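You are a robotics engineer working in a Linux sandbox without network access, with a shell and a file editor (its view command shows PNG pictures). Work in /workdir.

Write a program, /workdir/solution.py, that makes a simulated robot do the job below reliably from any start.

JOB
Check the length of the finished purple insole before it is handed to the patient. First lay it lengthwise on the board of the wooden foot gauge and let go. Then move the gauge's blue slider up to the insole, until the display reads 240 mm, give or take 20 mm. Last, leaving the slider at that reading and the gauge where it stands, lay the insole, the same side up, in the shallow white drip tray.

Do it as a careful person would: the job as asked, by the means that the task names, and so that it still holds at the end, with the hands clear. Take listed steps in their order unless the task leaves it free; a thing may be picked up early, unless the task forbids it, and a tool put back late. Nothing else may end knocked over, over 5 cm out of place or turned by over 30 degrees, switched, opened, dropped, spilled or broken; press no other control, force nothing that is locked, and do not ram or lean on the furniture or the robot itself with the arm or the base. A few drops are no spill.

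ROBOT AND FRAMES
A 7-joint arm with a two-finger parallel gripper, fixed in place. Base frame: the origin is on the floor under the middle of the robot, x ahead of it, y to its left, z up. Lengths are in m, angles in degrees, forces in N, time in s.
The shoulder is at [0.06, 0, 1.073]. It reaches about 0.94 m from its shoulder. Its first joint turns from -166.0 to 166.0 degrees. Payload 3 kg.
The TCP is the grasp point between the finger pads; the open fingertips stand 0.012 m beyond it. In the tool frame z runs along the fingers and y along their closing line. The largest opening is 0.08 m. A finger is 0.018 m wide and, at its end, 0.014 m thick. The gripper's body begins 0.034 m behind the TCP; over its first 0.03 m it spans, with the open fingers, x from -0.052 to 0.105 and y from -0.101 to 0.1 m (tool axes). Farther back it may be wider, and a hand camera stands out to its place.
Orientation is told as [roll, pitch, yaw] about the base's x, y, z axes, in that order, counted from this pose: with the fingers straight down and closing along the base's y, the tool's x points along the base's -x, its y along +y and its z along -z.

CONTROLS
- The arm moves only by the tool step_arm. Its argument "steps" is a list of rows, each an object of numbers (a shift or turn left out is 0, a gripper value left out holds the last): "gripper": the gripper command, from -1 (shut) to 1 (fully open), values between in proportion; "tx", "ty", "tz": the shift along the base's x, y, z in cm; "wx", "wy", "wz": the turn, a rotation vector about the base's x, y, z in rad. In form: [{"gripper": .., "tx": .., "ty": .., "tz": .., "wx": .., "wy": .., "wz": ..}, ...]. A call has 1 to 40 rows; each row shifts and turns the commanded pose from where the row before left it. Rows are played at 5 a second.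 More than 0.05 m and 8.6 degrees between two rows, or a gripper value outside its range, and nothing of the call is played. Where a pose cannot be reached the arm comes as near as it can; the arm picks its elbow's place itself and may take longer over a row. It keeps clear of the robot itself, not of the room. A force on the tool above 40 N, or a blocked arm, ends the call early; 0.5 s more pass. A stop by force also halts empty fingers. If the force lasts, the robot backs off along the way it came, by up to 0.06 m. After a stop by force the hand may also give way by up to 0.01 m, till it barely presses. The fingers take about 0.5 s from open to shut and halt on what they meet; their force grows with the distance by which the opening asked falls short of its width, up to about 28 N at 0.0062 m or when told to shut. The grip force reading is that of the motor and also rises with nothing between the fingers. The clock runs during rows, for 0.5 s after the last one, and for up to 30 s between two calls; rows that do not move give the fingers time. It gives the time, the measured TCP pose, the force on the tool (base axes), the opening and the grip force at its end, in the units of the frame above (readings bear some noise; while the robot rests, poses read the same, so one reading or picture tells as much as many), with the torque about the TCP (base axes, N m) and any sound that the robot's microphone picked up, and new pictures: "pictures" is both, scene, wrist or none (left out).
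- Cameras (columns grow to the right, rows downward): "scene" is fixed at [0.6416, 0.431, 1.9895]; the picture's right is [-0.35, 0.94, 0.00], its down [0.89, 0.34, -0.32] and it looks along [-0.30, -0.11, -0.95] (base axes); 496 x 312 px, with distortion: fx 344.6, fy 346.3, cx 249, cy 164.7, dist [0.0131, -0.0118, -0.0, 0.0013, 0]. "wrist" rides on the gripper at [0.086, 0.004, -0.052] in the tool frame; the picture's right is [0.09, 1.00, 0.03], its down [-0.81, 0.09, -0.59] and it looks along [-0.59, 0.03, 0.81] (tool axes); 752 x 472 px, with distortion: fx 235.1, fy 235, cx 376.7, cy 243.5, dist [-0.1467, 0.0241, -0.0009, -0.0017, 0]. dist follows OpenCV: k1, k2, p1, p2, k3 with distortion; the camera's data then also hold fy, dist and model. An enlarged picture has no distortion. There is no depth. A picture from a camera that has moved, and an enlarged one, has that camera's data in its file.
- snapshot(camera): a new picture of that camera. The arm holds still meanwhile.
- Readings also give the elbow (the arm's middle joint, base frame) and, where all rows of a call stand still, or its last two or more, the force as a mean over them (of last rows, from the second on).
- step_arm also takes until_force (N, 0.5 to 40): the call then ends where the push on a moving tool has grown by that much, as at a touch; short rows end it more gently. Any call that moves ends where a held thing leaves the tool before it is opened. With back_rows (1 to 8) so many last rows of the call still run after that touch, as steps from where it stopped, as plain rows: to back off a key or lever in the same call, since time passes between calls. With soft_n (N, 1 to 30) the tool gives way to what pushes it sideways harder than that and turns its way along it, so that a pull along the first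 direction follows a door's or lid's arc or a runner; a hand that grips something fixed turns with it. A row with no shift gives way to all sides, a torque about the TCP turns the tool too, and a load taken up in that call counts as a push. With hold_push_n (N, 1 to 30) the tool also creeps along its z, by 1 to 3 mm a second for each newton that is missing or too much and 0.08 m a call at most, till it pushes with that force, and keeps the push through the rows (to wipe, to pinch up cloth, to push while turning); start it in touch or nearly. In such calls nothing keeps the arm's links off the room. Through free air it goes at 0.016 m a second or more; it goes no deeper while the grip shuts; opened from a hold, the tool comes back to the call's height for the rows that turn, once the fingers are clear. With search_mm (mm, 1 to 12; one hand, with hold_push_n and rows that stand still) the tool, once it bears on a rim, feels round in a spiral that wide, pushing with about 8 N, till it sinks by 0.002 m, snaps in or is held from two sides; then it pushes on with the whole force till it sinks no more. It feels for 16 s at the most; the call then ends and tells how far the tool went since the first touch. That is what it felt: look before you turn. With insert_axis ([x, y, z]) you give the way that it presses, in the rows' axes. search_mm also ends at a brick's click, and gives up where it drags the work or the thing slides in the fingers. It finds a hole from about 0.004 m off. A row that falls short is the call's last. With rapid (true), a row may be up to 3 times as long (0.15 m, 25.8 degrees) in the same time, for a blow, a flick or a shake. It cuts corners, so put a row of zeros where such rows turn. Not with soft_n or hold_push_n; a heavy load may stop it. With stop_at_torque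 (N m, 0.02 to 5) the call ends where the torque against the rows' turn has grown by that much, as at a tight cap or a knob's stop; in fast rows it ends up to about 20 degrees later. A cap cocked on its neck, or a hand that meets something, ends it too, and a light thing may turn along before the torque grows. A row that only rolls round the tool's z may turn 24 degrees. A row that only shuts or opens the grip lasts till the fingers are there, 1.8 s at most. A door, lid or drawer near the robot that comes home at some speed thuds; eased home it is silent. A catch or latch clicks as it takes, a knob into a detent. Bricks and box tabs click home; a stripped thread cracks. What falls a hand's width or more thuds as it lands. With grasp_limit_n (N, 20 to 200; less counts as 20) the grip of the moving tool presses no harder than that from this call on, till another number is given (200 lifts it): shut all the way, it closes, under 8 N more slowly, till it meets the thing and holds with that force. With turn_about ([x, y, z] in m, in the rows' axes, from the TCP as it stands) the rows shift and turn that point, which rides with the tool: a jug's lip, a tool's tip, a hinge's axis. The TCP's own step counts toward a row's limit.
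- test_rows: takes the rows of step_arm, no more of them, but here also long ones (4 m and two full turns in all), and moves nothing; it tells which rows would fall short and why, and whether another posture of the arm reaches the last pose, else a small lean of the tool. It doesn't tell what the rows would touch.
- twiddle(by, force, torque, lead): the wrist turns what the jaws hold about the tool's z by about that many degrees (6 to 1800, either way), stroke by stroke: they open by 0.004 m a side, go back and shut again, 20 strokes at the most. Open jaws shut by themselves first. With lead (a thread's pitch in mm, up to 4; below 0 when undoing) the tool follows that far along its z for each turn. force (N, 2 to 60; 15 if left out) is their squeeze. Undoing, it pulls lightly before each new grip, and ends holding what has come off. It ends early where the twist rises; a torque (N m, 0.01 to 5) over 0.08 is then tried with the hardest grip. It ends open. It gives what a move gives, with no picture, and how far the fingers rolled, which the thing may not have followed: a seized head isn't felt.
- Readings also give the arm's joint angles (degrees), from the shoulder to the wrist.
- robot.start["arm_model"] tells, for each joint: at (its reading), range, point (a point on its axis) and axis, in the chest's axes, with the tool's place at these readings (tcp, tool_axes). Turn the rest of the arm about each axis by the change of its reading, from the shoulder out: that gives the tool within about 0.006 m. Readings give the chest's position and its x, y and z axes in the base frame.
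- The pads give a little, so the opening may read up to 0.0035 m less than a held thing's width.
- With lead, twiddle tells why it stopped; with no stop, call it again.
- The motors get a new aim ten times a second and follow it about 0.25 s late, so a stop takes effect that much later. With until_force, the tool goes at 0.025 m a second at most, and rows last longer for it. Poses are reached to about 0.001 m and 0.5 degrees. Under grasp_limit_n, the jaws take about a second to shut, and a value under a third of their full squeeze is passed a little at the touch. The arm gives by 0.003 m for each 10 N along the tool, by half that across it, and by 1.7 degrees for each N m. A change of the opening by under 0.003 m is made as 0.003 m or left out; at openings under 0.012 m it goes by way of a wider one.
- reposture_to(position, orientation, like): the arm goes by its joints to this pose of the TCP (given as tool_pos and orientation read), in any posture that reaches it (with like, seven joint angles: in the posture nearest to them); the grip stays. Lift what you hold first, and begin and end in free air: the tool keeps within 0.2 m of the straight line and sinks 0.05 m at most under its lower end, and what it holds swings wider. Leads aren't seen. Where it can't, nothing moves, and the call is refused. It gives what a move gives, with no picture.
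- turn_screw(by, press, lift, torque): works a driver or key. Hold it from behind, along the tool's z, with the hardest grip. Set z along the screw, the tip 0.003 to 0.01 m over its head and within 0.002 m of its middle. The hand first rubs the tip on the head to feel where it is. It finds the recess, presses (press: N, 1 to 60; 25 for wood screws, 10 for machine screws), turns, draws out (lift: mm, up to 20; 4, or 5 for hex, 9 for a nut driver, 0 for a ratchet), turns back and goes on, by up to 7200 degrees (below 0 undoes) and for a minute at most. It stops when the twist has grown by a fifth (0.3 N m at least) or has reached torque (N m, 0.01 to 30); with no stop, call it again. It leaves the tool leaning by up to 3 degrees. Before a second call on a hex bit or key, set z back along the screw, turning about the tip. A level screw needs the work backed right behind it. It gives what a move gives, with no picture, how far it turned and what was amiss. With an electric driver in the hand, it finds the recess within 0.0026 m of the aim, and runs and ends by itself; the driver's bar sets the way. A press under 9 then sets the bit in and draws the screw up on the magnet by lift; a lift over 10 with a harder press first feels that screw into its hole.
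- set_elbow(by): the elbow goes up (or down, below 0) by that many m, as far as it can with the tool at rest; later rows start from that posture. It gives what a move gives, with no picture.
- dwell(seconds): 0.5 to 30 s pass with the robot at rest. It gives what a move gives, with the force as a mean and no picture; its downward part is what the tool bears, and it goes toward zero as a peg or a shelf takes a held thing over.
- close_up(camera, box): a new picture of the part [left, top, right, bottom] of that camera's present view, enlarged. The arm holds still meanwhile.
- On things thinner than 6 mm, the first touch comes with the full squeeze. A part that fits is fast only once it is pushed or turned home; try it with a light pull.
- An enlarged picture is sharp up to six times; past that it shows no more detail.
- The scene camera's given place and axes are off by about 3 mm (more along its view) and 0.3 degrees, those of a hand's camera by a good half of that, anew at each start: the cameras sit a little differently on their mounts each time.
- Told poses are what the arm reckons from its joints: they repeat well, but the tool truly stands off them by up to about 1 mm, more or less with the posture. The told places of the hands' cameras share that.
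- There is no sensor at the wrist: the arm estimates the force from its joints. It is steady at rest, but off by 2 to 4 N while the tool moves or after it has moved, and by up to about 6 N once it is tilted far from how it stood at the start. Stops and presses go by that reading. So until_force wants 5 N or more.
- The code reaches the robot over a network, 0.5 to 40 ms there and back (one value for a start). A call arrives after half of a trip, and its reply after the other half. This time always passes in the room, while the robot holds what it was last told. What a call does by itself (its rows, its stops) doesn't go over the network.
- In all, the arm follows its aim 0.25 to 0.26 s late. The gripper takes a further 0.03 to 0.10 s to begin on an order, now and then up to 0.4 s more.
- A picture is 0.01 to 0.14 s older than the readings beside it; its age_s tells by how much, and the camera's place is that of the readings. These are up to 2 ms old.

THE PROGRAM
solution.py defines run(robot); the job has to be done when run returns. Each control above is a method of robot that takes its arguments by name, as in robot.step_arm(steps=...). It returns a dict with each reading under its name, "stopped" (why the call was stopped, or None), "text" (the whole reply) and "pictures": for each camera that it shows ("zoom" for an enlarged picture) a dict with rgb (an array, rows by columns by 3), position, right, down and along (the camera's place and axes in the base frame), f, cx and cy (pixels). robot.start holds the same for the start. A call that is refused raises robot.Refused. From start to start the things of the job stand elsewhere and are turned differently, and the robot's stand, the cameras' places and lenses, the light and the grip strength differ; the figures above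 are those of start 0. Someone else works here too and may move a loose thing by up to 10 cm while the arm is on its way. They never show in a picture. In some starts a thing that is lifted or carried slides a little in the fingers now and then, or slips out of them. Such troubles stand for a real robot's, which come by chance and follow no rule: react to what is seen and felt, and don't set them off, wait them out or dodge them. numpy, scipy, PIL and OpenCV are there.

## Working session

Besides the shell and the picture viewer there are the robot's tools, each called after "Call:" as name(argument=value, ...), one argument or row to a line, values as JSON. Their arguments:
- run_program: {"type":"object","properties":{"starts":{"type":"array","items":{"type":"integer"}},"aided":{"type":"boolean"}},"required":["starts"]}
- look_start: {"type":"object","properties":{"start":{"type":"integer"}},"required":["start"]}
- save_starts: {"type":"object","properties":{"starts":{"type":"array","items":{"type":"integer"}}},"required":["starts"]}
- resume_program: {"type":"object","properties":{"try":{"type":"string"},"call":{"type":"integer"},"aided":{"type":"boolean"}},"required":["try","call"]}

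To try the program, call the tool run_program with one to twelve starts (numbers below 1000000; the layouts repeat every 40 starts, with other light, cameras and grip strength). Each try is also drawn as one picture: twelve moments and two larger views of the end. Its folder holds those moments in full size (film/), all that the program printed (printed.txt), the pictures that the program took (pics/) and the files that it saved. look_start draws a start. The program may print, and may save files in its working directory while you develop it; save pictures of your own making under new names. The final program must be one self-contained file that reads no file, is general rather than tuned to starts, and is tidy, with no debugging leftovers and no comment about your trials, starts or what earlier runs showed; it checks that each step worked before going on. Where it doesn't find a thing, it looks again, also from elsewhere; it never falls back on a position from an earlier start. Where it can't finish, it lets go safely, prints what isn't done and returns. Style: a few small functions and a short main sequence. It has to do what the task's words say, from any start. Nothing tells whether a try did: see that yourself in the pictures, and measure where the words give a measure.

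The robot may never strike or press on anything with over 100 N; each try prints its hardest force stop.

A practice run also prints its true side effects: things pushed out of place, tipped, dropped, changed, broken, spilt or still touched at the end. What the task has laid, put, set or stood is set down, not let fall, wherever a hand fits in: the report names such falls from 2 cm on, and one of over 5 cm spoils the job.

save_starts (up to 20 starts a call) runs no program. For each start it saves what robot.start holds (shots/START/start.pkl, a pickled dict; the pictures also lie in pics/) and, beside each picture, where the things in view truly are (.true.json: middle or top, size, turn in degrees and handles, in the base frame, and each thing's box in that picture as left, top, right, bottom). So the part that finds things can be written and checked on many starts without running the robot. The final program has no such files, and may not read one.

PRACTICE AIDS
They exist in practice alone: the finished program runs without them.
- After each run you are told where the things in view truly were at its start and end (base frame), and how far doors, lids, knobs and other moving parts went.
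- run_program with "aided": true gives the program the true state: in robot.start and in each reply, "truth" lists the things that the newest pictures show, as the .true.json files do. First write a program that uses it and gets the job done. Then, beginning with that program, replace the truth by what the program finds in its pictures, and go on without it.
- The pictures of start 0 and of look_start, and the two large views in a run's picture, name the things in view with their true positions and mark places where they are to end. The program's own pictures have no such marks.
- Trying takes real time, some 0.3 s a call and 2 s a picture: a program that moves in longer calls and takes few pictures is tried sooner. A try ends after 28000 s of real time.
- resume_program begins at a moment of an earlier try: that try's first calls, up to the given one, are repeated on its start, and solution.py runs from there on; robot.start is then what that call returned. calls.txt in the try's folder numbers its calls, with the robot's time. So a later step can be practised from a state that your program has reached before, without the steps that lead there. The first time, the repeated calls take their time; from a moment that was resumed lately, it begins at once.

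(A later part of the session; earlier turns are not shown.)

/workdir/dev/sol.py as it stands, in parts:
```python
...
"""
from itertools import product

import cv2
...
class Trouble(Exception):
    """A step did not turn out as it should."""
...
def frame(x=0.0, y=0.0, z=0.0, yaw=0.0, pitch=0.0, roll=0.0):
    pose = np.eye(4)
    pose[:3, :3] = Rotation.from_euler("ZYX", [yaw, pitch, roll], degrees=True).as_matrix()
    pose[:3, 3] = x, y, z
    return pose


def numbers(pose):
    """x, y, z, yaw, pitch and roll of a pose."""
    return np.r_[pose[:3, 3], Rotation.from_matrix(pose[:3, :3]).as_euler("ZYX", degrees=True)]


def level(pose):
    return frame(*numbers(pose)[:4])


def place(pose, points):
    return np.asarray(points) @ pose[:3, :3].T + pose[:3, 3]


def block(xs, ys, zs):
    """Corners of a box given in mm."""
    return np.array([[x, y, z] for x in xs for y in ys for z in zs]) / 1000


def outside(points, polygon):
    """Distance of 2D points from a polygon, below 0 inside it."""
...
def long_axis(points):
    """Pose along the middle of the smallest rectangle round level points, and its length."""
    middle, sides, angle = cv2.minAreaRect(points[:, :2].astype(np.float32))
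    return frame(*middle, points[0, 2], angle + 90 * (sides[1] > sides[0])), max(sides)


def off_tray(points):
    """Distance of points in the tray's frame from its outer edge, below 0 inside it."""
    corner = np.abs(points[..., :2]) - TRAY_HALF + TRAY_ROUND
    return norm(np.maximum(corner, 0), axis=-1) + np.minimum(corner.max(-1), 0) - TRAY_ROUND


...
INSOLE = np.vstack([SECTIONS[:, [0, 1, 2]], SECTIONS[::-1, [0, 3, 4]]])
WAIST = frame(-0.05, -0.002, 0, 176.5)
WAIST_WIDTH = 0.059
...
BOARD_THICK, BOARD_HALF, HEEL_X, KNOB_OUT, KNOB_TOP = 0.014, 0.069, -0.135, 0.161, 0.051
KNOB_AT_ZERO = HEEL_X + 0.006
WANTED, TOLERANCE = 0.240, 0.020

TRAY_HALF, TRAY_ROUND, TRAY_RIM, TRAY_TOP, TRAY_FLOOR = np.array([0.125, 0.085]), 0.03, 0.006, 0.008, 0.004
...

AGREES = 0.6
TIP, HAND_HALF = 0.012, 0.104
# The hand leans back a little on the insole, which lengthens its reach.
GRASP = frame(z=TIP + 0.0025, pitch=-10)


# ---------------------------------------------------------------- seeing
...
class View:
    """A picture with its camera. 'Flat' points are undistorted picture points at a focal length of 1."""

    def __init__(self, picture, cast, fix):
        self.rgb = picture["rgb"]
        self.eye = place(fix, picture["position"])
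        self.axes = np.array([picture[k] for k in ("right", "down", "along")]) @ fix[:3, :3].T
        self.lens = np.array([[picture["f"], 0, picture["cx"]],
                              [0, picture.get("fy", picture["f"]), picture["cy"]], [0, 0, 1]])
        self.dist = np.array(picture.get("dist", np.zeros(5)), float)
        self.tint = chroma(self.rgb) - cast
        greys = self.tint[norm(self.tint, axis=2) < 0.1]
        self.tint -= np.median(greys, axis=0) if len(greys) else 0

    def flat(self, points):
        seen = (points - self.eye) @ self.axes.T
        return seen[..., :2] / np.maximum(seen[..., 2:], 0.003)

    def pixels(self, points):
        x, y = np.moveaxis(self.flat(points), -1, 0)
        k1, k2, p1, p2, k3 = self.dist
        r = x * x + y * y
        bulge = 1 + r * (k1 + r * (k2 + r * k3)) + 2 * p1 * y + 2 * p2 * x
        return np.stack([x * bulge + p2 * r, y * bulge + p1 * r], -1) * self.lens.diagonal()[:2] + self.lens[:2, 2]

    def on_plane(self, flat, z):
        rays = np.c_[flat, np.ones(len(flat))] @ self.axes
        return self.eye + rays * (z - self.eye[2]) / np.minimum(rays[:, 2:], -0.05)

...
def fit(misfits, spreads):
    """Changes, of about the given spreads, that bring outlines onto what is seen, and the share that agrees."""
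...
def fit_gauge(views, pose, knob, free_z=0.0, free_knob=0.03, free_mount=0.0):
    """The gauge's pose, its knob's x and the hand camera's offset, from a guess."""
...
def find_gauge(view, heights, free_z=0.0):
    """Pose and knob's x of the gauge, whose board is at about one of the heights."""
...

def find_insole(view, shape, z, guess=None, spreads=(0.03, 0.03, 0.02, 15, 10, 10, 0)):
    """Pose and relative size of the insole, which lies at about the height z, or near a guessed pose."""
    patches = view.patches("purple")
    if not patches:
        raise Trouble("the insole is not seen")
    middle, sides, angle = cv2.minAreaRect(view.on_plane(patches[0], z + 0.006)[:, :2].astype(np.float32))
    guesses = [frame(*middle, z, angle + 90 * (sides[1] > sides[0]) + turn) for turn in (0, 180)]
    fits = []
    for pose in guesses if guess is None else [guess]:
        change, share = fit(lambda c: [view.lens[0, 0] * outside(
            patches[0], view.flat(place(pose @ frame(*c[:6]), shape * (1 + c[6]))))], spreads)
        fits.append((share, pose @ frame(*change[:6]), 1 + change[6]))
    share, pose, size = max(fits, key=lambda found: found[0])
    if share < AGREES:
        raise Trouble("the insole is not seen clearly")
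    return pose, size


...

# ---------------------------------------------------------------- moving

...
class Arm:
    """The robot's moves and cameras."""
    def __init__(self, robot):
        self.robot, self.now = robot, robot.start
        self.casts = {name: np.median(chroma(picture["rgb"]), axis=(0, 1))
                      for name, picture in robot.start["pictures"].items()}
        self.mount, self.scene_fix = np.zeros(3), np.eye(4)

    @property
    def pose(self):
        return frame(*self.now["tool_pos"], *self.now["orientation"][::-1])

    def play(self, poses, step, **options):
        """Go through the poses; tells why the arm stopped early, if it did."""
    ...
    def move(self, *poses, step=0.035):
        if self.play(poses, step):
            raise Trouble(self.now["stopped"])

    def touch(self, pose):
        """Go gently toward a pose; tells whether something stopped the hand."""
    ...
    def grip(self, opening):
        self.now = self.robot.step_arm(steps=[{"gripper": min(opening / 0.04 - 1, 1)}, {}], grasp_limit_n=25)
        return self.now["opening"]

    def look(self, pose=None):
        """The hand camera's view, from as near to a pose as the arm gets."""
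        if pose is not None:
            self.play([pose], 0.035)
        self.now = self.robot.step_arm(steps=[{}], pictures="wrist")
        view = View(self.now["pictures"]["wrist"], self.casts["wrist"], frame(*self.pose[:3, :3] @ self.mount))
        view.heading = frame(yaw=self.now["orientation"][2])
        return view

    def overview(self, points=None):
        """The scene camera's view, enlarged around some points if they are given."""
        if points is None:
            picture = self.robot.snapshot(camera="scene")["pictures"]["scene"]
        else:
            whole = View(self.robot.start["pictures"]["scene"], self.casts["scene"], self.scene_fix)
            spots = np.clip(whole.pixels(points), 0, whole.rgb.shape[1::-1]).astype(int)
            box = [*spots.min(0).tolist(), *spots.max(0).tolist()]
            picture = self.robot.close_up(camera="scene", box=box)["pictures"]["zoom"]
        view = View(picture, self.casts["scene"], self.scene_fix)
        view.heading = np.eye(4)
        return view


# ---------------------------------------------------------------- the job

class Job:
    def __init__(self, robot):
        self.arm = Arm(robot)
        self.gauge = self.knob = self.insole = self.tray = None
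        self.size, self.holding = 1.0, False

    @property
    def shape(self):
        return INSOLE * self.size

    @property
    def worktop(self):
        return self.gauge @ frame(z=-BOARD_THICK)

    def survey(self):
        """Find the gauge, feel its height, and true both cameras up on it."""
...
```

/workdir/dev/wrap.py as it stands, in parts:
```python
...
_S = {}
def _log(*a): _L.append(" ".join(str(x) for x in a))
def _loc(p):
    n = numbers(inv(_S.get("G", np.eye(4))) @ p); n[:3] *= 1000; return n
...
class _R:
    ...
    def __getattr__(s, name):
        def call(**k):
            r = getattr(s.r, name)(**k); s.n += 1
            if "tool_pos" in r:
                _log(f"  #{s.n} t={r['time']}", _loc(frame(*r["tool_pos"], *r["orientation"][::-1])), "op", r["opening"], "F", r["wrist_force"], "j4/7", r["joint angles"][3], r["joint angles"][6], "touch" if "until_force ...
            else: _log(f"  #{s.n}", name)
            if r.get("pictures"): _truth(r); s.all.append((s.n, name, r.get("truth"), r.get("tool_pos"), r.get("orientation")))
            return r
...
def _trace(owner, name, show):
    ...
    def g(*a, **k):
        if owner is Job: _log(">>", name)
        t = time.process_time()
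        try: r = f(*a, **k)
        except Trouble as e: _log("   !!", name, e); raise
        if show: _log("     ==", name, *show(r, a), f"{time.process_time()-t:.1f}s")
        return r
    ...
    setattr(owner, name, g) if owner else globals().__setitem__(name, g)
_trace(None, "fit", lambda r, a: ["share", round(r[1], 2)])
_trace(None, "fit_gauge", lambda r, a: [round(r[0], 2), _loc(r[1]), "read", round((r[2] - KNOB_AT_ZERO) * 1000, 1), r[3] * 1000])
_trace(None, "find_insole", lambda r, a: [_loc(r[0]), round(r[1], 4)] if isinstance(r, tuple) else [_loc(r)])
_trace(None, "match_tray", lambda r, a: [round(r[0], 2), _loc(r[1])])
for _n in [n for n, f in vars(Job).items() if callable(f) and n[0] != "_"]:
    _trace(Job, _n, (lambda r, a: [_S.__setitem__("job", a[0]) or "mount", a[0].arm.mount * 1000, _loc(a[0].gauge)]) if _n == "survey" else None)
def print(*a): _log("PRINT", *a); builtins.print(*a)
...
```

```bash
cd /workdir/dev && python - <<'E'
s=open('sol.py').read()
a=s.index("def find_insole")
head=s[:a]
head=head.replace("def __init__(self, picture, cast, fix):\n        self.rgb = picture[\"rgb\"]","def __init__(self, picture, cast, fix, heading=0.0):\n        self.rgb, self.heading = picture[\"rgb\"], frame(yaw=heading)")
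head=head.replace("from itertools import product\n","from contextlib import suppress\nfrom itertools import product\n")
head=head.replace('''def block(''','''def apart(first, second):
    """How far a thing of the insole's size moves, at the most, from one pose to the other."""
    return norm(place(first, INSOLE) - place(second, INSOLE), axis=1).max()


def block(''')
head=head.replace("WANTED, TOLERANCE","""# The insole clears the slider from this height or this x on, and is carried along this y.
OVER, BEYOND, LANE = KNOB_TOP + 0.013, 0.31, -0.03
WANTED, TOLERANCE""")
tail='''def fit_insole(view, shape, guess, spreads):
    """The insole's pose and relative size, from a guess."""
    def misfits(change):
        rim = place(guess @ frame(*change[:6]), shape * (1 + change[6]))
        yield view.lens[0, 0] * outside(patches[0], view.flat(rim))

    patches = view.patches("purple")
    if not patches:
        return 0, guess, 1.0
    change, share = fit(misfits, spreads)
    return share, guess @ frame(*change[:6]), 1 + change[6]


def find_insole(view, shape, z, spreads=ANYHOW):
    """Pose of the insole, which lies at about the height z."""
    guesses = [long_axis(view.on_plane(patch, z + 0.006))[0] @ frame(z=-0.006, yaw=turn)
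               for patch in view.patches("purple")[:1] for turn in (0, 180)]
    fits = [fit_insole(view, shape, guess, spreads) for guess in guesses]
    share, pose, _ = max(fits, key=lambda found: found[0], default=(0, None, None))
    if share < AGREES:
        raise Trouble("the insole is not seen")
    return pose


def match_tray(view, around, reach, cell, turns):
    """Best match of the tray's bright rim to the edges in a top-down picture of the plane around a pose."""
    def grid(halves):
        xs, ys = (np.arange(-int(half / cell), int(half / cell) + 1) * cell for half in halves)
        return np.stack(np.broadcast_arrays(xs, ys[:, None], 0), -1)

    def directions(image, faint):
        slope = np.dstack(np.gradient(image))
        return np.nan_to_num(slope / np.hypot(norm(slope, axis=2, keepdims=True), faint))

    plane, patch = grid(reach), grid([0.15, 0.15])
    grey = np.log(cv2.GaussianBlur(view.rgb.mean(2), (0, 0), 0.7) + 8)
    spots = np.clip(view.pixels(place(around, plane)), -9, 9999).astype(np.float32)
    edges = directions(cv2.remap(grey, spots, None, cv2.INTER_LINEAR, borderValue=np.nan), 5 * cell)
    best = (-1, around)
    for turn in turns:
        gap = off_tray(place(frame(yaw=-turn), patch))
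        outer, inner = np.exp(-(gap / cell) ** 2), np.exp(-((gap + TRAY_RIM) / cell) ** 2)
        rim = directions(gap, 1e-9) * ((0.7 * inner - outer) / outer.sum())[..., None]
        score = sum(cv2.filter2D(edges[..., k], -1, rim[..., k], borderType=cv2.BORDER_CONSTANT) for k in (0, 1))
        if score.max() > best[0]:
            best = score.max(), around @ frame(*plane.reshape(-1, 3)[score.argmax()], turn)
    return best


def find_tray(view, around, reach):
    """Pose of the tray's floor, within reach of a pose at the same height."""
    _, rough = match_tray(view, around @ frame(z=TRAY_TOP - TRAY_FLOOR), reach, 0.003, range(0, 180, 3))
    score, rim = match_tray(view, rough, (0.15, 0.11), 0.001, np.arange(-3, 3.1, 0.5))
    if score < 0.4:
        raise Trouble("the tray is not seen")
    return rim @ frame(z=TRAY_FLOOR - TRAY_TOP)


'''
b=s.index("# ---------------------------------------------------------------- moving"); c=s.index("    def look(self")
mid=s[b:c]
job='''    def look(self, pose=None):
        """The hand camera's view, from as near to a pose as the arm gets."""
        if pose is not None:
            self.play([pose], 0.035)
        self.now = self.robot.step_arm(steps=[{}], pictures="wrist")
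        fix = frame(*self.pose[:3, :3] @ self.mount)
        return View(self.now["pictures"]["wrist"], self.casts["wrist"], fix, self.now["orientation"][2])

    def overview(self, points=None):
        """The scene camera's view, enlarged around some points if they are given."""
        if points is None:
            picture = self.robot.snapshot(camera="scene")["pictures"]["scene"]
        else:
            whole = View(self.robot.start["pictures"]["scene"], self.casts["scene"], self.scene_fix)
            spots = np.clip(whole.pixels(points), 0, whole.rgb.shape[1::-1]).astype(int)
            box = [*spots.min(0).tolist(), *spots.max(0).tolist()]
            picture = self.robot.close_up(camera="scene", box=box)["pictures"]["zoom"]
        return View(picture, self.casts["scene"], self.scene_fix)

    def search(self, find):
        """What a finder makes of the scene camera's view, or else of either camera's with the hand elsewhere."""
        with suppress(Trouble):
            return find(self.overview())
        for lookout in self.lookouts:
            from_hand = self.look(lookout)
            for view in (self.overview(), from_hand):
                with suppress(Trouble):
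                    return find(view)
        return find(self.overview())


# ---------------------------------------------------------------- the job

class Job:
    """Where the things were last seen, and the steps of the job."""

    def __init__(self, robot):
        self.arm = Arm(robot)
        self.gauge = self.knob = self.insole = self.tray = None
        self.size = None
        self.held = None

    @property
    def shape(self):
        return INSOLE * (self.size or 1)

    @property
    def reading(self):
        return self.knob - KNOB_AT_ZERO

    def from_gauge(self, pose):
        """x, y, z and yaw of a pose, counted from the gauge."""
        return numbers(inv(self.gauge) @ pose)[:4]

    def look_at(self, pose):
        x, y, _, _ = self.from_gauge(pose)
        return self.arm.look(self.gauge @ frame(max(x - 0.06, 0.04), y - 0.02, 0.15, 90))

    def survey(self):
        """Find the gauge, feel its height, and true both cameras up on it."""
        arm = self.arm
        rough, knob = arm.search(lambda view: find_gauge(view, (0.8, 0.9, 1.0, 1.1), free_z=0.1))
        zoom = arm.overview(place(rough, block((-190, 200), (-100, 100), (0, 30))))
        views = [arm.look(rough @ spot) for spot in (frame(0.14, 0, 0.17, 180), frame(0.04, -0.02, 0.15, 90))]
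        gauge, knob = find_gauge(views[1], [rough[2, 3]], free_z=0.05)
        share, gauge, self.knob, offset = fit_gauge(views, gauge, knob, free_z=0.05, free_mount=0.01)
        if share < AGREES or norm(offset) > 0.01:
            raise Trouble("the gauge is not where it was seen")
        arm.move(gauge @ frame(0.02, 0, TIP + 0.025, 90))
        if not arm.touch(gauge @ frame(0.02, 0, TIP - 0.015, 90)):
            raise Trouble("the gauge's board is not felt")
        rise = arm.pose[2, 3] - TIP - gauge[2, 3]
        arm.move(frame(z=0.13) @ arm.pose)
        self.gauge = frame(z=rise) @ gauge
        arm.mount = arm.mount + [*offset, rise]
        arm.lookouts = [self.gauge @ frame(x, -0.04, 0.22, 90) for x in (0.04, 0.3, 0.5)]
        share, rough, _, _ = fit_gauge([zoom], rough, self.knob, free_z=0.1, free_knob=0)
        if share > AGREES and apart(rough, self.gauge) < 0.03:
            arm.scene_fix = self.gauge @ inv(rough) @ arm.scene_fix

    def read_gauge(self):
        self.gauge, self.knob = find_gauge(self.look_at(self.gauge), [self.gauge[2, 3]])

    def locate_insole(self):
        """Look at the insole from above; the first look also gives its size."""
        worktop = self.gauge[2, 3] - BOARD_THICK
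        rough, self.insole = self.insole, None
        if rough is None:
            rough = self.arm.search(lambda view: find_insole(view, self.shape, worktop, SLID))
        view = self.look_at(rough)
        if self.size is None:
            self.size = fit_insole(view, INSOLE, find_insole(view, INSOLE, worktop, SLID), SIZED)[2]
        self.insole = find_insole(view, self.shape, self.gauge[2, 3])
        if norm(numbers(self.insole)[4:]) < 6:
            self.insole = fit_insole(view, self.shape, level(self.insole), LEVEL)[1]

    def locate_tray(self):
        rough, self.tray = self.tray, None
        if rough is None:
            worktop = self.gauge @ frame(0.45, 0.05, TRAY_FLOOR - BOARD_THICK)
            rough = self.arm.search(lambda view: find_tray(view, worktop, (0.45, 0.3)))
        self.tray = find_tray(self.look_at(rough), rough, (0.25, 0.21))

    def ease_out(self):
        """Draw the insole aside with the fingertips, to make room for a finger beside it."""
        arm = self.arm
        x, y, _, _ = self.from_gauge(self.insole @ WAIST)
        shift = np.clip((0 if x < 0.1 else 0.004 - BOARD_HALF) - y, -0.03, 0.03)
        spot = level(self.insole @ frame(0.005, 0, 0, 180))
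        arm.move(frame(z=0.03) @ arm.pose)
        arm.grip(0)
        arm.move(spot @ frame(z=0.05))
        if not arm.touch(spot @ frame(z=TIP - 0.002)):
            raise Trouble("the insole is not felt")
        pressed = frame(z=-0.0015) @ arm.pose
        arm.move(pressed, frame(*self.gauge[:3, 1] * shift) @ pressed, step=0.002)
        arm.move(frame(z=0.08) @ arm.pose)

    def straddle(self):
        """Lower the fingers on both sides of the insole's waist; tells whether they got down to its underside."""
        arm, waist = self.arm, self.insole @ WAIST
        arm.grip(WAIST_WIDTH * self.size + 0.01)
        arm.move(waist @ frame(z=0.1) @ GRASP, waist @ frame(z=0.06) @ GRASP)
        arm.touch(waist @ frame(z=0.025) @ GRASP)
        share, seen, _ = fit_insole(arm.look(), self.shape, self.insole, SLID)
        if share < AGREES or apart(seen, self.insole) > 0.007:
            raise Trouble("the insole has been moved")
        touched = arm.touch(waist @ frame(z=-0.005) @ GRASP)
        arm.move(frame(z=0.0005 * touched) @ arm.pose)
        return (inv(waist) @ arm.pose @ inv(GRASP))[2, 3] < 0.005

    def pick(self):
        """Take the insole by its waist and lift it clear."""
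        arm = self.arm
        for _ in range(3):
            self.locate_insole()
            if self.straddle():
                break
            self.ease_out()
        else:
            raise Trouble("there is no room for the fingers beside the insole")
        if abs(arm.grip(0) - WAIST_WIDTH * self.size) > 0.008:
            raise Trouble("the fingers missed the insole")
        self.held = inv(arm.pose) @ self.insole
        x, _, z, _ = self.from_gauge(self.insole)
        lift = [-0.002, 0.008, max(OVER - z, 0.02) if x < BEYOND - 0.01 else 0.025]
        self.carry(frame(*self.gauge[:3, :3] @ lift) @ self.insole, step=0.01)

    def carry(self, *poses, step=0.02):
        """Bring the held insole through the poses, then see how it sits in the fingers."""
        arm = self.arm
        arm.move(*(pose @ inv(self.held) for pose in poses), step=step)
        view = arm.look()
        if arm.now["opening"] < 0.04:
            raise Trouble("the insole slipped out")
        share, self.insole, _ = fit_insole(view, self.shape, arm.pose @ self.held, ANYHOW)
        if share < AGREES:
            raise Trouble("the insole is not seen in the fingers")
        self.held = inv(arm.pose) @ self.insole

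    def set_down(self, goal):
        arm = self.arm
        arm.move(frame(z=0.008) @ goal @ inv(self.held), step=0.01)
        if not arm.touch(frame(z=-0.008) @ goal @ inv(self.held)):
            raise Trouble("nothing is felt under the insole")
        arm.grip(arm.now["opening"] + 0.01)
        self.held, self.insole = None, goal
        arm.move(frame(z=0.1) @ arm.pose, step=0.015)

    def let_go(self):
        """Set down what is held, open the fingers and rise."""
        arm = self.arm
        if self.held is not None:
            self.insole, self.held = arm.pose @ self.held, None
            if arm.grip(0) > 0.03:
                arm.touch(frame(z=-0.12) @ arm.pose)
        arm.grip(max(arm.now["opening"] + 0.01, 0.04))
        if self.gauge is not None:
            arm.play([frame(z=max(0.13 - self.from_gauge(arm.pose)[2], 0)) @ arm.pose], 0.015)

    def move_slider(self, reading):
        arm = self.arm
        arm.grip(0.045)
        arm.move(self.gauge @ frame(self.knob, 0, KNOB_TOP + TIP + 0.02, 90))
        if arm.touch(self.gauge @ frame(self.knob, 0, KNOB_TOP - 0.003, 90)) or abs(arm.grip(0) - 0.02) > 0.005:
            raise Trouble("the fingers missed the slider's knob")
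        arm.move(self.gauge @ frame(KNOB_AT_ZERO + reading, 0, KNOB_TOP - 0.003, 90), step=0.004)
        arm.grip(0.045)
        arm.move(frame(z=0.05) @ arm.pose)
        self.read_gauge()

    def lies_on_board(self):
        x, y, z = place(inv(self.gauge) @ self.insole, self.shape * [1, 1, 0]).T
        return x.min() > HEEL_X - 0.005 and x.max() < self.knob and abs(y).max() < BOARD_HALF and abs(z).max() < 0.005

    def lay_on_gauge(self):
        if self.reading < np.ptp(self.shape[:, 0]) + 0.03:
            self.move_slider(KNOB_OUT - KNOB_AT_ZERO - 0.005)
        self.pick()
        gauge = self.gauge
        goal = gauge @ frame(HEEL_X + 0.008 - self.shape[:, 0].min(), 0.002)
        x, _, z, yaw = self.from_gauge(self.insole)
        self.carry(*[gauge @ frame(x, LANE, z + 0.005, turn) for turn in np.linspace((yaw - 90) % 360 - 270, 0, 3)])
        self.carry(gauge @ frame(min(x, BEYOND), LANE, OVER), goal @ frame(0.018, 0, OVER))
        self.carry(goal @ frame(0.018, 0, OVER), goal @ frame(0.012, 0, 0.015), step=0.012)
        self.set_down(goal)
        self.read_gauge()
        self.locate_insole()
        if not self.lies_on_board():
            raise Trouble("the insole does not lie lengthwise on the board")

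    def measure(self):
        if self.insole is None or not self.lies_on_board():
            self.lay_on_gauge()
        self.read_gauge()
        self.move_slider(np.ptp(self.shape[:, 0]) + 0.004)
        self.locate_insole()
        toe = place(inv(self.gauge) @ self.insole, self.shape)[:, 0].max() - HEEL_X
        if not self.lies_on_board() or self.reading - toe > 0.006 or abs(self.reading - WANTED) > TOLERANCE:
            raise Trouble(f"the slider is not up to the insole; it reads {1000 * self.reading:.0f} mm")

    def tray_goal(self):
        """The pose in the tray farthest from its rim, with the hand short of whatever stands beyond it."""
        ahead = inv(self.tray)[:3, :3] @ self.gauge[:3, 0]
        far_side = (TRAY_HALF - TRAY_ROUND) @ abs(ahead[:2]) + TRAY_ROUND
        toward = 0 if ahead[1] > 0 else 180
        poses = [frame(x, y, 0, toward + turn) for turn in range(-24, 25, 2)
                 for x in np.arange(-0.004, 0.0041, 0.001) for y in np.arange(-0.04, 0.041, 0.002)]
        poses = [pose for pose in poses if (pose @ WAIST)[:3, 3] @ ahead + HAND_HALF + 0.004 < far_side]
        return self.tray @ min(poses, key=lambda pose: off_tray(place(pose, self.shape)).max())

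    def lay_in_tray(self):
        self.locate_tray()
        self.pick()
        gauge, goal = self.gauge, self.tray_goal()
        if self.from_gauge(self.insole)[0] < BEYOND:
            self.carry(gauge @ frame(BEYOND, LANE, OVER), gauge @ frame(BEYOND + 0.03, LANE, 0.018))
        turning = self.from_gauge(goal)[0] - 0.07
        if self.from_gauge(self.insole)[0] < turning:
            self.carry(gauge @ frame(turning, LANE, 0.018))
        self.carry(goal @ frame(z=0.025))
        self.set_down(goal)
        self.locate_tray()
        self.locate_insole()
        margin = off_tray(place(inv(self.tray) @ self.insole, self.shape)).max()
        print("margin", margin)
        if margin > 0.001:
            raise Trouble("the insole does not lie within the tray")

    def attempt(self, step):
        for _ in range(5):
            try:
                step()
                return True
            except (Trouble, self.arm.robot.Refused) as trouble:
                print(f"{step.__name__}: {trouble}")
                self.let_go()
        return False


def run(robot):
    job = Job(robot)
    steps = [job.survey, job.lay_on_gauge, job.measure, job.lay_in_tray]
    while steps and job.attempt(steps[0]):
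        steps.pop(0)
    print("Not done: " + ", ".join(step.__name__ for step in steps) if steps else "Done.")
'''
mid=mid.replace("self.mount, self.scene_fix = np.zeros(3), np.eye(4)\n","""self.mount, self.scene_fix = np.zeros(3), np.eye(4)
        x, y, z, yaw = numbers(self.pose)[:4]
        drawn_in = frame(*0.33 * np.array([x, y]) / np.hypot(x, y), z, yaw)
        self.lookouts = [frame(yaw=swing) @ drawn_in for swing in (0, 30, -30)]
""")
head=head.replace("AGREES = 0.6\nTIP, HAND_HALF = 0.012, 0.104","""AGREES = 0.6
# How freely a fit may change the insole's x, y, z, yaw, pitch, roll and size.
SLID, SIZED = (0.03, 0.03, 0, 15, 0, 0, 0), (0.03, 0.03, 0, 15, 0, 0, 0.05)
LEVEL, ANYHOW = (0.03, 0.03, 0.02, 15, 0, 0, 0), (0.03, 0.03, 0.02, 15, 10, 10, 0)

TIP, HAND_HALF = 0.0128, 0.104""").replace("frame(z=TIP + 0.0025, pitch=-10)","frame(z=TIP + 0.0015, pitch=-10)")
open('sol.py','w').write(head+tail+mid+job)
w=open('wrap.py').read()
w=w.replace('''_trace(None, "fit", lambda r, a: ["share", round(r[1], 2)])\n''','')
w=w.replace('''_trace(None, "find_insole", lambda r, a: [_loc(r[0]), round(r[1], 4)] if isinstance(r, tuple) else [_loc(r)])''','''_trace(None, "fit_insole", lambda r, a: [round(r[0], 2), _loc(r[1]), round(r[2], 4)])''')
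w=w.replace('''s.all.append((s.n, name, r.get("truth"), r.get("tool_pos"), r.get("orientation")))''','''s.all.append((s.n, name, r.get("truth"), r.get("tool_pos"), r.get("orientation"), list(_S.get("stack", [])), {c: {k: v for k, v in p.items() if k != "rgb"} for c, p in r["pictures"].items()}))''')
w=w.replace('''        try: r = f(*a, **k)
        except Trouble as e: _log("   !!", name, e); raise
''','''        _S.setdefault("stack", []).append(name)
        try: r = f(*a, **k)
        except Trouble as e: _log("   !!", name, e); raise
        finally: _S["stack"].pop()
''').replace('''if callable(f) and n[0] != "_"]''','''if callable(f) and n[0] != "_" and n not in ("from_gauge", "look_at", "attempt")]''')
open('wrap.py','w').write(w)
E
cat > lg <<'E'
#!/bin/bash
# usage: lg RUN
sed 's/: the force on.*//; s/j4.7 [-0-9.]* [-0-9.]* //; s/ [0-9.]*s$//; s/  */ /g' /workdir/runs/$1/log.txt | grep -Ev "fit_(gauge|insole) (0|0\.[0-5][0-9]?) "
E
chmod +x lg; cd ..; cat dev/sol.py dev/wrap.py > solution.py; python -c "import solution"
```

```text
(no output)
```

Call:
run_program(
  starts=[1,5,12],
  aided=true,
)

```text
start 1: the program ran to its end; ended at 203 s after 129 calls; force stops 1, the hardest at 40 N; side effects: none; picture: runs/008_start1/film.png
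truly, at the start (base frame, m): finished insole middle [0.584, 0.25, 0.931], turned -50.0 degrees; foot gauge board top [0.41, 0.547, 0.936], turned -50.0 degrees; foot gauge slider middle [0.518, 0.428, 0.955], slid to 0.0 (shut 0.0, open 0.13); drip mat top [0.832, 0.094, 0.926], turned 47.0 degrees; foot gauge middle [0.404, 0.53, 0.952], turned -50.0 degrees; pot autoclave start button middle [0.274, 0.703, 0.962], slid to -0.0 (shut 0.0, open 0.003); pot autoclave latch middle [0.427, 0.741, 1.264], turned to 0.0 degrees (shut 0.0, open 90.0); air pump power switch middle [0.593, 0.64, 0.984], turned to -10.0 degrees (shut -10.0, open 10.0)
truly, at the end (base frame, m): finished insole middle [0.825, 0.09, 0.935], turned -109.0 degrees; foot gauge board top [0.41, 0.548, 0.936], turned -51.0 degrees; foot gauge slider middle [0.483, 0.471, 0.955], slid to 0.0547 (shut 0.0, open 0.13); drip mat top [0.837, 0.094, 0.926], turned 46.0 degrees; drip tray middle [0.837, 0.094, 0.926], turned 46.0 degrees; cotton jar lid middle [0.928, 0.299, 1.053], turned -50.0 degrees; cotton jar middle [0.928, 0.299, 0.994], turned -50.0 degrees; cold tap middle [0.893, 0.403, 0.959], turned to 0.0 degrees (shut 0.0, open 120.0); towel dispenser cover middle [0.973, 0.29, 1.395], turned to -0.0 degrees (shut 0.0, open 92.0); hot tap middle [0.787, 0.532, 0.959], turned to 0.0 degrees (shut 0.0, open 120.0)
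truly, parts that move: foot gauge slider slides from 0 (shut) to 130 (open) mm: 0 at the start, 0 to 54.7 on the way, 54.7 at the end; pot autoclave start button slides from 0 (shut) to 3 (open) mm: -0 at the start, -0 to -0 on the way, -0 at the end; pot autoclave latch turns from 0 (shut) to 90 (open) degrees: 0 at the start, 0 to 0 on the way, 0 at the end; air pump power switch turns from -10 (shut) to 10 (open) degrees: -10 at the start, -10 to -10 on the way, -10 at the end; hot tap turns from 0 (shut) to 120 (open) degrees: 0 at the start, 0 to 0 on the way, 0 at the end; cold tap turns from 0 (shut) to 120 (open) degrees: 0 at the start, 0 to 0 on the way, 0 at the end; pot autoclave lid turns from 0 (shut) to 95 (open) degrees: -0 at the start, -0 to -0 on the way, -0 at the end; drawer unit top drawer slides from 0 (shut) to 280 (open) mm: 0 at the start, 0 to 0 on the way, 0 at the end
lay_on_gauge: stopped in row 4: the held thing left the tool; the commanded pose is now the measured one
margin -0.014174595562494674
Done.

start 5: the program ran to its end; ended at 162 s after 97 calls; force stops 0; side effects: none; picture: runs/008_start5/film.png
truly, at the start (base frame, m): finished insole middle [0.5, 0.287, 0.934], turned 142.0 degrees; foot gauge board top [0.258, 0.565, 0.939], turned -41.0 degrees; foot gauge slider middle [0.383, 0.464, 0.958], slid to 0.0 (shut 0.0, open 0.13); drip mat top [0.751, 0.199, 0.929], turned 49.0 degrees; pot autoclave start button middle [0.099, 0.698, 0.965], slid to -0.0 (shut 0.0, open 0.003); pot autoclave latch middle [0.245, 0.759, 1.267], turned to 0.0 degrees (shut 0.0, open 90.0); foot gauge middle [0.255, 0.547, 0.955], turned -41.0 degrees; pot autoclave lid middle [0.107, 0.863, 1.243], turned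 to -0.0 degrees (shut 0.0, open 95.0); pot autoclave middle [0.119, 0.855, 1.078], turned -37.0 degrees; air pump power switch middle [0.424, 0.685, 0.987], turned to -10.0 degrees (shut -10.0, open 10.0); air pump middle [0.388, 0.705, 0.962], turned -41.0 degrees; pot autoclave cord middle [0.36, 0.849, 0.978]; pot autoclave plug middle [0.416, 0.877, 1.125], turned -41.0 degrees
truly, at the end (base frame, m): finished insole middle [0.744, 0.199, 0.938], turned -107.0 degrees; foot gauge board top [0.259, 0.566, 0.939], turned -42.0 degrees; foot gauge slider middle [0.345, 0.5, 0.958], slid to 0.0522 (shut 0.0, open 0.13); drip mat top [0.755, 0.198, 0.929], turned 48.0 degrees; drip tray middle [0.755, 0.198, 0.929], turned 48.0 degrees; cotton jar lid middle [0.808, 0.401, 1.056], turned -41.0 degrees; cotton jar middle [0.808, 0.401, 0.997], turned -41.0 degrees; cold tap middle [0.758, 0.498, 0.961], turned to 0.0 degrees (shut 0.0, open 120.0); towel dispenser cover middle [0.854, 0.399, 1.398], turned to -0.0 degrees (shut 0.0, open 92.0); hot tap middle [0.633, 0.609, 0.961], turned to 0.0 degrees (shut 0.0, open 120.0)
truly, parts that move: foot gauge slider slides from 0 (shut) to 130 (open) mm: 0 at the start, 0 to 52.3 on the way, 52.2 at the end; pot autoclave start button slides from 0 (shut) to 3 (open) mm: -0 at the start, -0 to -0 on the way, -0 at the end; pot autoclave latch turns from 0 (shut) to 90 (open) degrees: 0 at the start, 0 to 0 on the way, 0 at the end; pot autoclave lid turns from 0 (shut) to 95 (open) degrees: -0 at the start, -0 to -0 on the way, -0 at the end; air pump power switch turns from -10 (shut) to 10 (open) degrees: -10 at the start, -10 to -10 on the way, -10 at the end; hot tap turns from 0 (shut) to 120 (open) degrees: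 0 at the start, 0 to 0 on the way, 0 at the end; cold tap turns from 0 (shut) to 120 (open) degrees: 0 at the start, 0 to 0 on the way, 0 at the end; drawer unit top drawer slides from 0 (shut) to 280 (open) mm: 0 at the start, 0 to 0 on the way, 0 at the end
margin -0.016889543519937864
Done.

start 12: the program ran to its end; ended at 234 s after 147 calls; force stops 1, the hardest at 40 N; side effects: none; picture: runs/008_start12/film.png
truly, at the start (base frame, m): finished insole middle [0.355, 0.312, 0.935], turned -40.0 degrees; foot gauge board top [0.13, 0.573, 0.94], turned -40.0 degrees; foot gauge slider middle [0.258, 0.476, 0.958], slid to 0.0 (shut 0.0, open 0.13); drip mat top [0.644, 0.203, 0.93], turned 49.0 degrees; foot gauge middle [0.128, 0.555, 0.956], turned -40.0 degrees; air pump power switch middle [0.293, 0.697, 0.988], turned to -10.0 degrees (shut -10.0, open 10.0); air pump middle [0.257, 0.716, 0.963], turned -40.0 degrees
truly, at the end (base frame, m): finished insole middle [0.636, 0.196, 0.939], turned -105.0 degrees; foot gauge board top [0.131, 0.575, 0.94], turned -40.0 degrees; foot gauge slider middle [0.219, 0.511, 0.958], slid to 0.0522 (shut 0.0, open 0.13); drip mat top [0.647, 0.203, 0.93], turned 50.0 degrees; drip tray middle [0.647, 0.203, 0.93], turned 50.0 degrees; cotton jar lid middle [0.685, 0.424, 1.057], turned -40.0 degrees; cotton jar middle [0.685, 0.424, 0.998], turned -40.0 degrees; cold tap middle [0.632, 0.52, 0.962], turned to 0.0 degrees (shut 0.0, open 120.0); towel dispenser cover middle [0.73, 0.422, 1.399], turned to -0.0 degrees (shut 0.0, open 92.0); hot tap middle [0.504, 0.626, 0.962], turned to 0.0 degrees (shut 0.0, open 120.0)
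truly, parts that move: foot gauge slider slides from 0 (shut) to 130 (open) mm: 0 at the start, 0 to 52.2 on the way, 52.2 at the end; air pump power switch turns from -10 (shut) to 10 (open) degrees: -10 at the start, -10 to -10 on the way, -10 at the end; hot tap turns from 0 (shut) to 120 (open) degrees: 0 at the start, 0 to 0 on the way, 0 at the end; pot autoclave start button slides from 0 (shut) to 3 (open) mm: -0 at the start, -0 to -0 on the way, -0 at the end; cold tap turns from 0 (shut) to 120 (open) degrees: 0 at the start, 0 to 0 on the way, 0 at the end; drawer unit top drawer slides from 0 (shut) to 280 (open) mm: 0 at the start, 0 to 0 on the way, 0 at the end; towel dispenser cover turns from 0 (shut) to 92 (open) degrees: -0 at the start, -0 to -0 on the way, -0 at the end
lay_on_gauge: stopped in row 4: the held thing left the tool; the commanded pose is now the measured one
lay_on_gauge: stopped in row 5: the held thing left the tool; the commanded pose is now the measured one
margin -0.012251967625857476
Done.
```

```bash
cd /workdir && dev/lg 008_start1 | sed 's/ tray .*//' | sed -n '/>> lay_on_gauge/,/>> measure/p' | grep -v fit_gauge | head -150
```

```text
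>> lay_on_gauge
>> pick
>> locate_insole
 #11 snapshot
 TRUE ins [339.4 -57.3 -13.7 0.1] tilt 0
 == fit_insole 0.66 [341.4 -51.7 -13.5 179.2 0. 0. ] 1.0
 == fit_insole 0.99 [340.5 -59.2 -13.5 -0.9 0. 0. ] 1.0
 #12 t=19.2 [280.4 -78.8 150.3 89.7 0.1 0.2] op 0.0799 F [0.8, -0.4, -0.4] 
 #13 t=19.9 [280. -78.6 150.2 89.6 0.1 0. ] op 0.0799 F [1.0, -0.6, -0.4] 
 TRUE ins [339.4 -57.3 -13.7 0.1] tilt 0
 == fit_insole 0.93 [340.5 -57.7 -13.5 -0.7 0. 0. ] 1.0
 == fit_insole 0.97 [339.8 -58.1 -13.5 -1. 0. 0. ] 0.9884
 == fit_insole 0.81 [288.8 -72. 24.4 155.5 45.4 -87.1] 1.0
 == fit_insole 0.97 [339.5 -58.4 -13. -1. -0.2 -1.1] 1.0
 == fit_insole 0.97 [339.8 -58.1 -13.5 -1. 0. 0. ] 1.0
>> straddle
 #14 t=21.3 [280.1 -78.4 150.2 89.6 -0.2 -0.1] op 0.068 F [0.7, -1.3, 0.0] 
 #15 t=24.9 [290. -59.2 61.1 175.6 -9.9 0. ] op 0.068 F [0.0, -0.4, -0.8] 
 #16 t=27.8 [290.2 -59.1 26.5 175.6 -9.9 0. ] op 0.068 F [0.4, 0.2, 1.7] touch 
 #17 t=28.5 [290.2 -59.1 26.4 175.6 -9.9 0. ] op 0.068 F [0.5, 0.2, 1.7] 
 TRUE ins [339.4 -57.3 -13.7 0.1] tilt 0
 == fit_insole 0.73 [338.6 -59.6 -13.5 -1.3 0. 0. ] 1.0
 #18 t=30.9 [289.7 -59.1 7.6 175.7 -10. -0.3] op 0.0675 F [-1.1, -1.7, 2.0] touch stopped in row 9
 #19 t=32.0 [289.8 -59. 8.3 175.6 -10.1 0. ] op 0.0678 F [-0.9, -1.3, -0.1] touch stopped in row 3
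 #20 t=32.7 [289.9 -59.1 8.4 175.6 -10.1 0. ] op 0.0678 F [-0.4, -1.4, 0.0] 
>> ease_out
 #21 t=33.4 [289.4 -59.2 38.2 175.7 -10.1 0.1] op 0.068 F [0.3, -0.3, 0.3] 
 #22 t=34.7 [289.5 -59.1 38.3 175.7 -10.1 0.1] op 0.0 F [0.3, -0.3, 0.7] 
 #23 t=35.6 [345.6 -57.7 36.6 178.8 -0.2 0.3] op 0.0 F [-0.1, 0.3, -0.9] 
 #24 t=38.5 [344.6 -58.5 8.8 179.3 0. -0.2] op 0.0 F [1.2, -1.1, 0.3] touch stopped in row 12
 #25 t=39.5 [344.5 -58.3 8.8 179.3 0. -0.2] op 0.0 F [1.2, -0.9, 0.0] touch stopped in row 2
 #26 t=41.0 [344.3 -65.6 8.6 179.3 -0.1 -0.3] op 0.0 F [3.8, 1.4, 3.9] 
 #27 t=42.1 [343.8 -67. 87.3 179.2 0. -0.1] op 0.0 F [0.8, 0.5, -1.8] 
>> locate_insole
 #28 t=45.2 [279.4 -77.1 150.7 89.3 0.4 0. ] op 0.0 F [0.1, 0.7, -1.4] 
 #29 t=46.0 [279.3 -77.1 150.8 89.5 0.4 0. ] op 0.0 F [0.8, 0.7, -1.2] 
 TRUE ins [339.4 -65.1 -13.7 0.1] tilt 0
 == fit_insole 0.81 [289.6 -78. 24. 158.2 45.2 -82.9] 1.0
 == fit_insole 0.98 [338.6 -65.7 -13.6 -1.5 -1.2 -1.7] 1.0
 == fit_insole 0.97 [339.7 -65.5 -13.8 -1.1 0. 0. ] 1.0
>> straddle
 #30 t=47.5 [279.3 -77.1 150.8 89.5 0.4 0. ] op 0.0686 F [0.7, 0.7, -0.9] 
 #31 t=51.0 [290.1 -66.8 60.2 175.4 -10.4 -0.2] op 0.0686 F [0.7, 0.2, 0.6] 
 #32 t=53.9 [289.6 -67.4 25.4 175.4 -9.8 0. ] op 0.0686 F [0.8, -0.8, 0.4] touch 
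 #33 t=54.6 [289.6 -67.2 25.7 175.4 -9.8 0. ] op 0.0686 F [0.8, -0.8, 0.3] 
 TRUE ins [339.4 -65.1 -13.7 0.1] tilt 0
 == fit_insole 0.73 [338.1 -67.1 -13.8 -1.4 0. 0. ] 1.0
 #34 t=57.5 [289.6 -66.2 0.5 175.4 -9.8 -0.1] op 0.0683 F [-0.5, 0.5, 1.5] touch stopped in row 11
 #35 t=58.6 [289.5 -66.4 0.6 175.4 -9.9 0. ] op 0.0686 F [-1.3, 0.4, 1.1] touch stopped in row 2
 #36 t=59.3 [289.5 -66.4 0.7 175.5 -10. 0. ] op 0.0686 F [-1.4, 0.6, 1.2] 
 #37 t=60.9 [289.6 -66.4 0.6 175.5 -10. 0. ] op 0.0618 F [-0.9, 0.2, 0.6] 
>> carry
 #38 t=62.0 [287.7 -59.6 25.7 175.5 -10. 0. ] op 0.0618 F [0.5, -0.4, -2.2] 
 #39 t=62.7 [287.8 -59.6 25.6 175.5 -10. 0. ] op 0.0618 F [0.6, -0.3, -2.1] 
 TRUE ins [337.5 -59.6 11.3 1.1] tilt 0
 == fit_insole 0.77 [332.7 -62.7 10.9 -0.6 -0.7 3. ] 1.0
>> carry
 #40 t=63.9 [288.6 -27.2 31.3 175. -10.6 3.2] op 0.0 F [0.2, -1.4, 1.6] stopped in row 4: the held thing left the tool; the commanded pose is 
 !! carry stopped in row 4: the held thing left the tool; the commanded pose is now the measured one
 !! lay_on_gauge stopped in row 4: the held thing left the tool; the commanded pose is now the measured one
PRINT lay_on_gauge: stopped in row 4: the held thing left the tool; the commanded pose is now the measured one
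>> let_go
 #41 t=64.8 [288.6 -27.2 31.4 175. -10.6 3.2] op 0.0 F [0.4, -1.4, 1.0] 
 #42 t=65.9 [288.6 -27.2 31.4 175. -10.6 3.2] op 0.04 F [0.5, -1.4, 0.9] 
 #43 t=67.8 [288.6 -27.3 130.8 175. -10.6 3.2] op 0.04 F [1.0, 0.3, -0.8] 
>> lay_on_gauge
>> pick
>> locate_insole
 #44 t=70.9 [272.2 -49.9 150.9 89.6 -0.2 -0.1] op 0.04 F [1.4, 0.5, -0.6] 
 #45 t=71.6 [272.5 -49.9 150.7 89.8 -0.1 0. ] op 0.04 F [1.2, 0.6, -0.4] 
 TRUE ins [333.8 -50. -13.7 -3.9] tilt 0
 == fit_insole 0.79 [283.7 -58.2 23.8 156.5 45. -79.2] 1.0
 == fit_insole 0.98 [334.3 -50.3 -12.3 -4.6 0.2 0.2] 1.0
 == fit_insole 0.98 [334.1 -50.3 -12.4 -4.7 0. 0. ] 1.0
>> straddle
 #46 t=72.9 [272.4 -49.8 150.7 89.8 -0.1 0. ] op 0.068 F [1.1, 0.4, -0.5] 
 #47 t=76.2 [284.9 -48.7 60.8 171.6 -10. -0.1] op 0.068 F [0.3, 0.4, 1.4] 
 #48 t=79.1 [284. -47.9 27.1 171.9 -9.9 0. ] op 0.068 F [0.5, 0.7, 1.1] touch 
 #49 t=79.8 [283.9 -47.8 27.3 171.9 -10. 0. ] op 0.068 F [0.3, 0.5, 1.1] 
 TRUE ins [333.8 -50. -13.7 -3.9] tilt 0
 == fit_insole 0.86 [337.3 -52.1 -12.4 -4.6 0. 0. ] 1.0
 #50 t=81.9 [283.6 -47.5 13.4 172. -9.9 -0.1] op 0.0678 F [0.1, 0.4, 1.8] touch stopped in row 7
 #51 t=82.9 [283.5 -47.4 13.3 172. -10. -0.1] op 0.0678 F [0.3, 0.2, 2.9] touch stopped in row 3
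 #52 t=83.6 [283.5 -47.4 13.4 172. -10. 0. ] op 0.068 F [0.7, 0.3, 1.9] 
>> ease_out
 #53 t=84.3 [283.8 -47.7 44.1 171.9 -10. 0. ] op 0.068 F [1.3, -0.1, -1.9] 
 #54 t=85.6 [283.6 -47.7 43.2 171.9 -10. 0. ] op 0.0 F [1.6, -0.3, -1.2] 
 #55 t=86.5 [339. -51.3 38.2 175.4 0. 0.1] op 0.0 F [0.4, 1.1, -0.6] 
 #56 t=89.4 [339.5 -50.6 8.7 175.3 0.1 0.1] op 0.0 F [0.3, 1.1, 2.2] touch stopped in row 12
 #57 t=90.5 [339.6 -50.4 8.8 175.3 0.1 0.1] op 0.0 F [0.4, 0.8, 1.6] touch stopped in row 3
 #58 t=93.2 [339.2 -69.5 7.7 175.3 0. 0. ] op 0.0 F [2.1, -0.5, 2.7] 
 #59 t=94.3 [339. -69.9 87.6 175.3 0.1 0.1] op 0.0 F [0.8, 1.0, -2.1] 
>> locate_insole
 #60 t=97.4 [274.4 -69.9 149.4 89.4 -0.2 -0.3] op 0.0 F [0.9, -0.6, -0.5] 
 #61 t=98.1 [274.9 -69.2 149.7 89.6 -0.2 -0.3] op 0.0 F [0.5, -0.4, -0.4] 
 TRUE ins [333.8 -65.6 -13.7 -4.9] tilt 0
 == fit_insole 0.8 [284.3 -74.4 25. 154.9 43.4 -81.5] 1.0
 == fit_insole 0.98 [332.9 -66.2 -12.8 -6.1 -0.5 -1.7] 1.0
 == fit_insole 0.97 [333.5 -65.9 -13.5 -6.1 0. 0. ] 1.0
>> straddle
 #62 t=99.6 [274.9 -69.2 149.7 89.6 -0.2 -0.3] op 0.0683 F [0.4, -0.5, -0.5] 
 #63 t=102.9 [284.3 -62.8 60.3 170.6 -9.7 0.1] op 0.0683 F [0.3, 0.6, 1.0] 
 #64 t=105.8 [282.9 -62. 25.4 170.6 -10.2 0.1] op 0.0683 F [-0.1, 0.2, -0.3] touch 
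 #65 t=106.5 [282.9 -62. 25.7 170.6 -10.2 0. ] op 0.0683 F [-0.1, 0.1, -0.4] 
 TRUE ins [333.8 -65.6 -13.7 -4.9] tilt 0
 == fit_insole 0.75 [331.9 -67. -13.5 -6.4 0. 0. ] 1.0
 #66 t=109.2 [284.1 -62.2 0.6 170.6 -10.2 0. ] op 0.0683 F [0.1, 0.2, 2.2] touch stopped in row 10
 #67 t=110.3 [283.7 -62.1 0.4 170.2 -9.8 -0.3] op 0.0683 F [0.6, 1.3, 2.7] touch stopped in row 2
 #68 t=111.0 [283.5 -62.7 0.8 170.1 -9.9 0.2] op 0.0683 F [0.8, 1.8, 1.6] 
 #69 t=112.4 [283.5 -62.9 0.7 170.1 -9.9 0.1] op 0.0618 F [1.0, 1.7, 0.9] 
>> carry
 #70 t=113.5 [280.8 -54.7 26.1 170.1 -9.9 0.2] op 0.0618 F [1.1, -0.3, -2.2] 
 #71 t=114.2 [280.9 -54.7 25.8 170.1 -9.9 0.2] op 0.0618 F [1.0, -0.3, -2.0] 
 TRUE ins [331.1 -59.4 11.3 -3.9] tilt 0
 == fit_insole 0.77 [326.2 -61.7 11.1 -5.3 -0.8 2.7] 1.0
>> carry
 #72 t=115.6 [281.4 -28. 31.9 174.6 -10.7 2.8] op 0.0618 F [1.2, 0.4, 0.4] 
 #73 t=116.3 [281.5 -28. 31.8 174.6 -10.7 2.8] op 0.0618 F [1.2, 0.4, 0.4] 
 TRUE ins [331.2 -28.2 16.3 1.1] tilt 3
 == fit_insole 0.79 [326.1 -31.9 16.5 -0.4 0.4 0.7] 1.0
>> carry
 #74 t=120.7 [-39. 6.6 79. 174.5 -10.2 3.3] op 0.0613 F [1.6, -0.7, -1.2] 
 #75 t=121.4 [-39.1 6.5 78.9 174.6 -10.2 3.4] op 0.0613 F [1.5, -0.3, -0.3] 
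 TRUE ins [12.3 5.3 63.3 -0.9] tilt 3
 == fit_insole 0.8 [ 6.8 1.4 63.7 -2.1 0.7 0.3] 1.0
>> carry
 #76 t=123.2 [-46. 6. 30. 176.2 -9.7 4.1] op 0.0613 F [1.2, -0.5, 0.9] 
 #77 t=123.9 [-46. 6. 30.1 176.2 -9.6 4.1] op 0.0613 F [1.2, -0.7, 0.6] 
 TRUE ins [ 5.1 6.1 15.3 1.1] tilt 4
 == fit_insole 0.81 [ 0.6 2.9 16.1 -0.2 0.3 -1.5] 1.0
>> set_down
 #78 t=124.8 [-58.2 5.2 22.5 176. -9.2 2.3] op 0.0613 F [2.4, -0.3, -0.7] 
 #79 t=126.2 [-58.1 4.9 16.3 176.2 -9.4 2.3] op 0.0613 F [1.1, -0.6, 0.5] touch stopped in row 4
 #80 t=127.2 [-58. 5.2 16.2 176.2 -9.4 2.3] op 0.0613 F [-0.1, -1.4, 1.5] touch stopped in row 2
 #81 t=128.3 [-58.1 5.1 16.4 176.2 -9.4 2.3] op 0.0713 F [-0.1, -0.8, 0.9] 
 #82 t=130.2 [-58.2 4.9 116.2 176.2 -9.3 2.3] op 0.0713 F [1.4, 1.5, -1.9] 
>> read_gauge
 #83 t=133.3 [ 39.4 -20.1 149.5 89.7 0. 0.4] op 0.0713 F [-0.4, -0.1, -1.2] 
 #84 t=134.0 [ 39. -20.1 149.6 89.9 0. 0.4] op 0.0713 F [-0.2, -0.3, -1.1] 
 TRUE ins [-6.9 5.8 0.3 0.1] tilt 0
>> locate_insole
 #85 t=135.1 [ 38.1 -19. 150.5 89.3 0.2 -0.1] op 0.0713 F [-0.8, -0.8, -0.1] 
 #86 t=135.8 [ 38.1 -19. 150.7 89.4 0.1 0. ] op 0.0713 F [-0.9, -0.7, -0.3] 
 TRUE ins [-6.9 5.8 0.3 0.1] tilt 0
 == fit_insole 0.67 [-34.7 -30.7 63.8 161.5 25.4 17.3] 1.0
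 == fit_insole 0.96 [-6.2 3.7 2.9 -0.7 -0.7 -1.8] 1.0
 == fit_insole 0.96 [-5.8 4.6 1.5 -0.4 0. 0. ] 1.0
>> lies_on_board
>> measure
```

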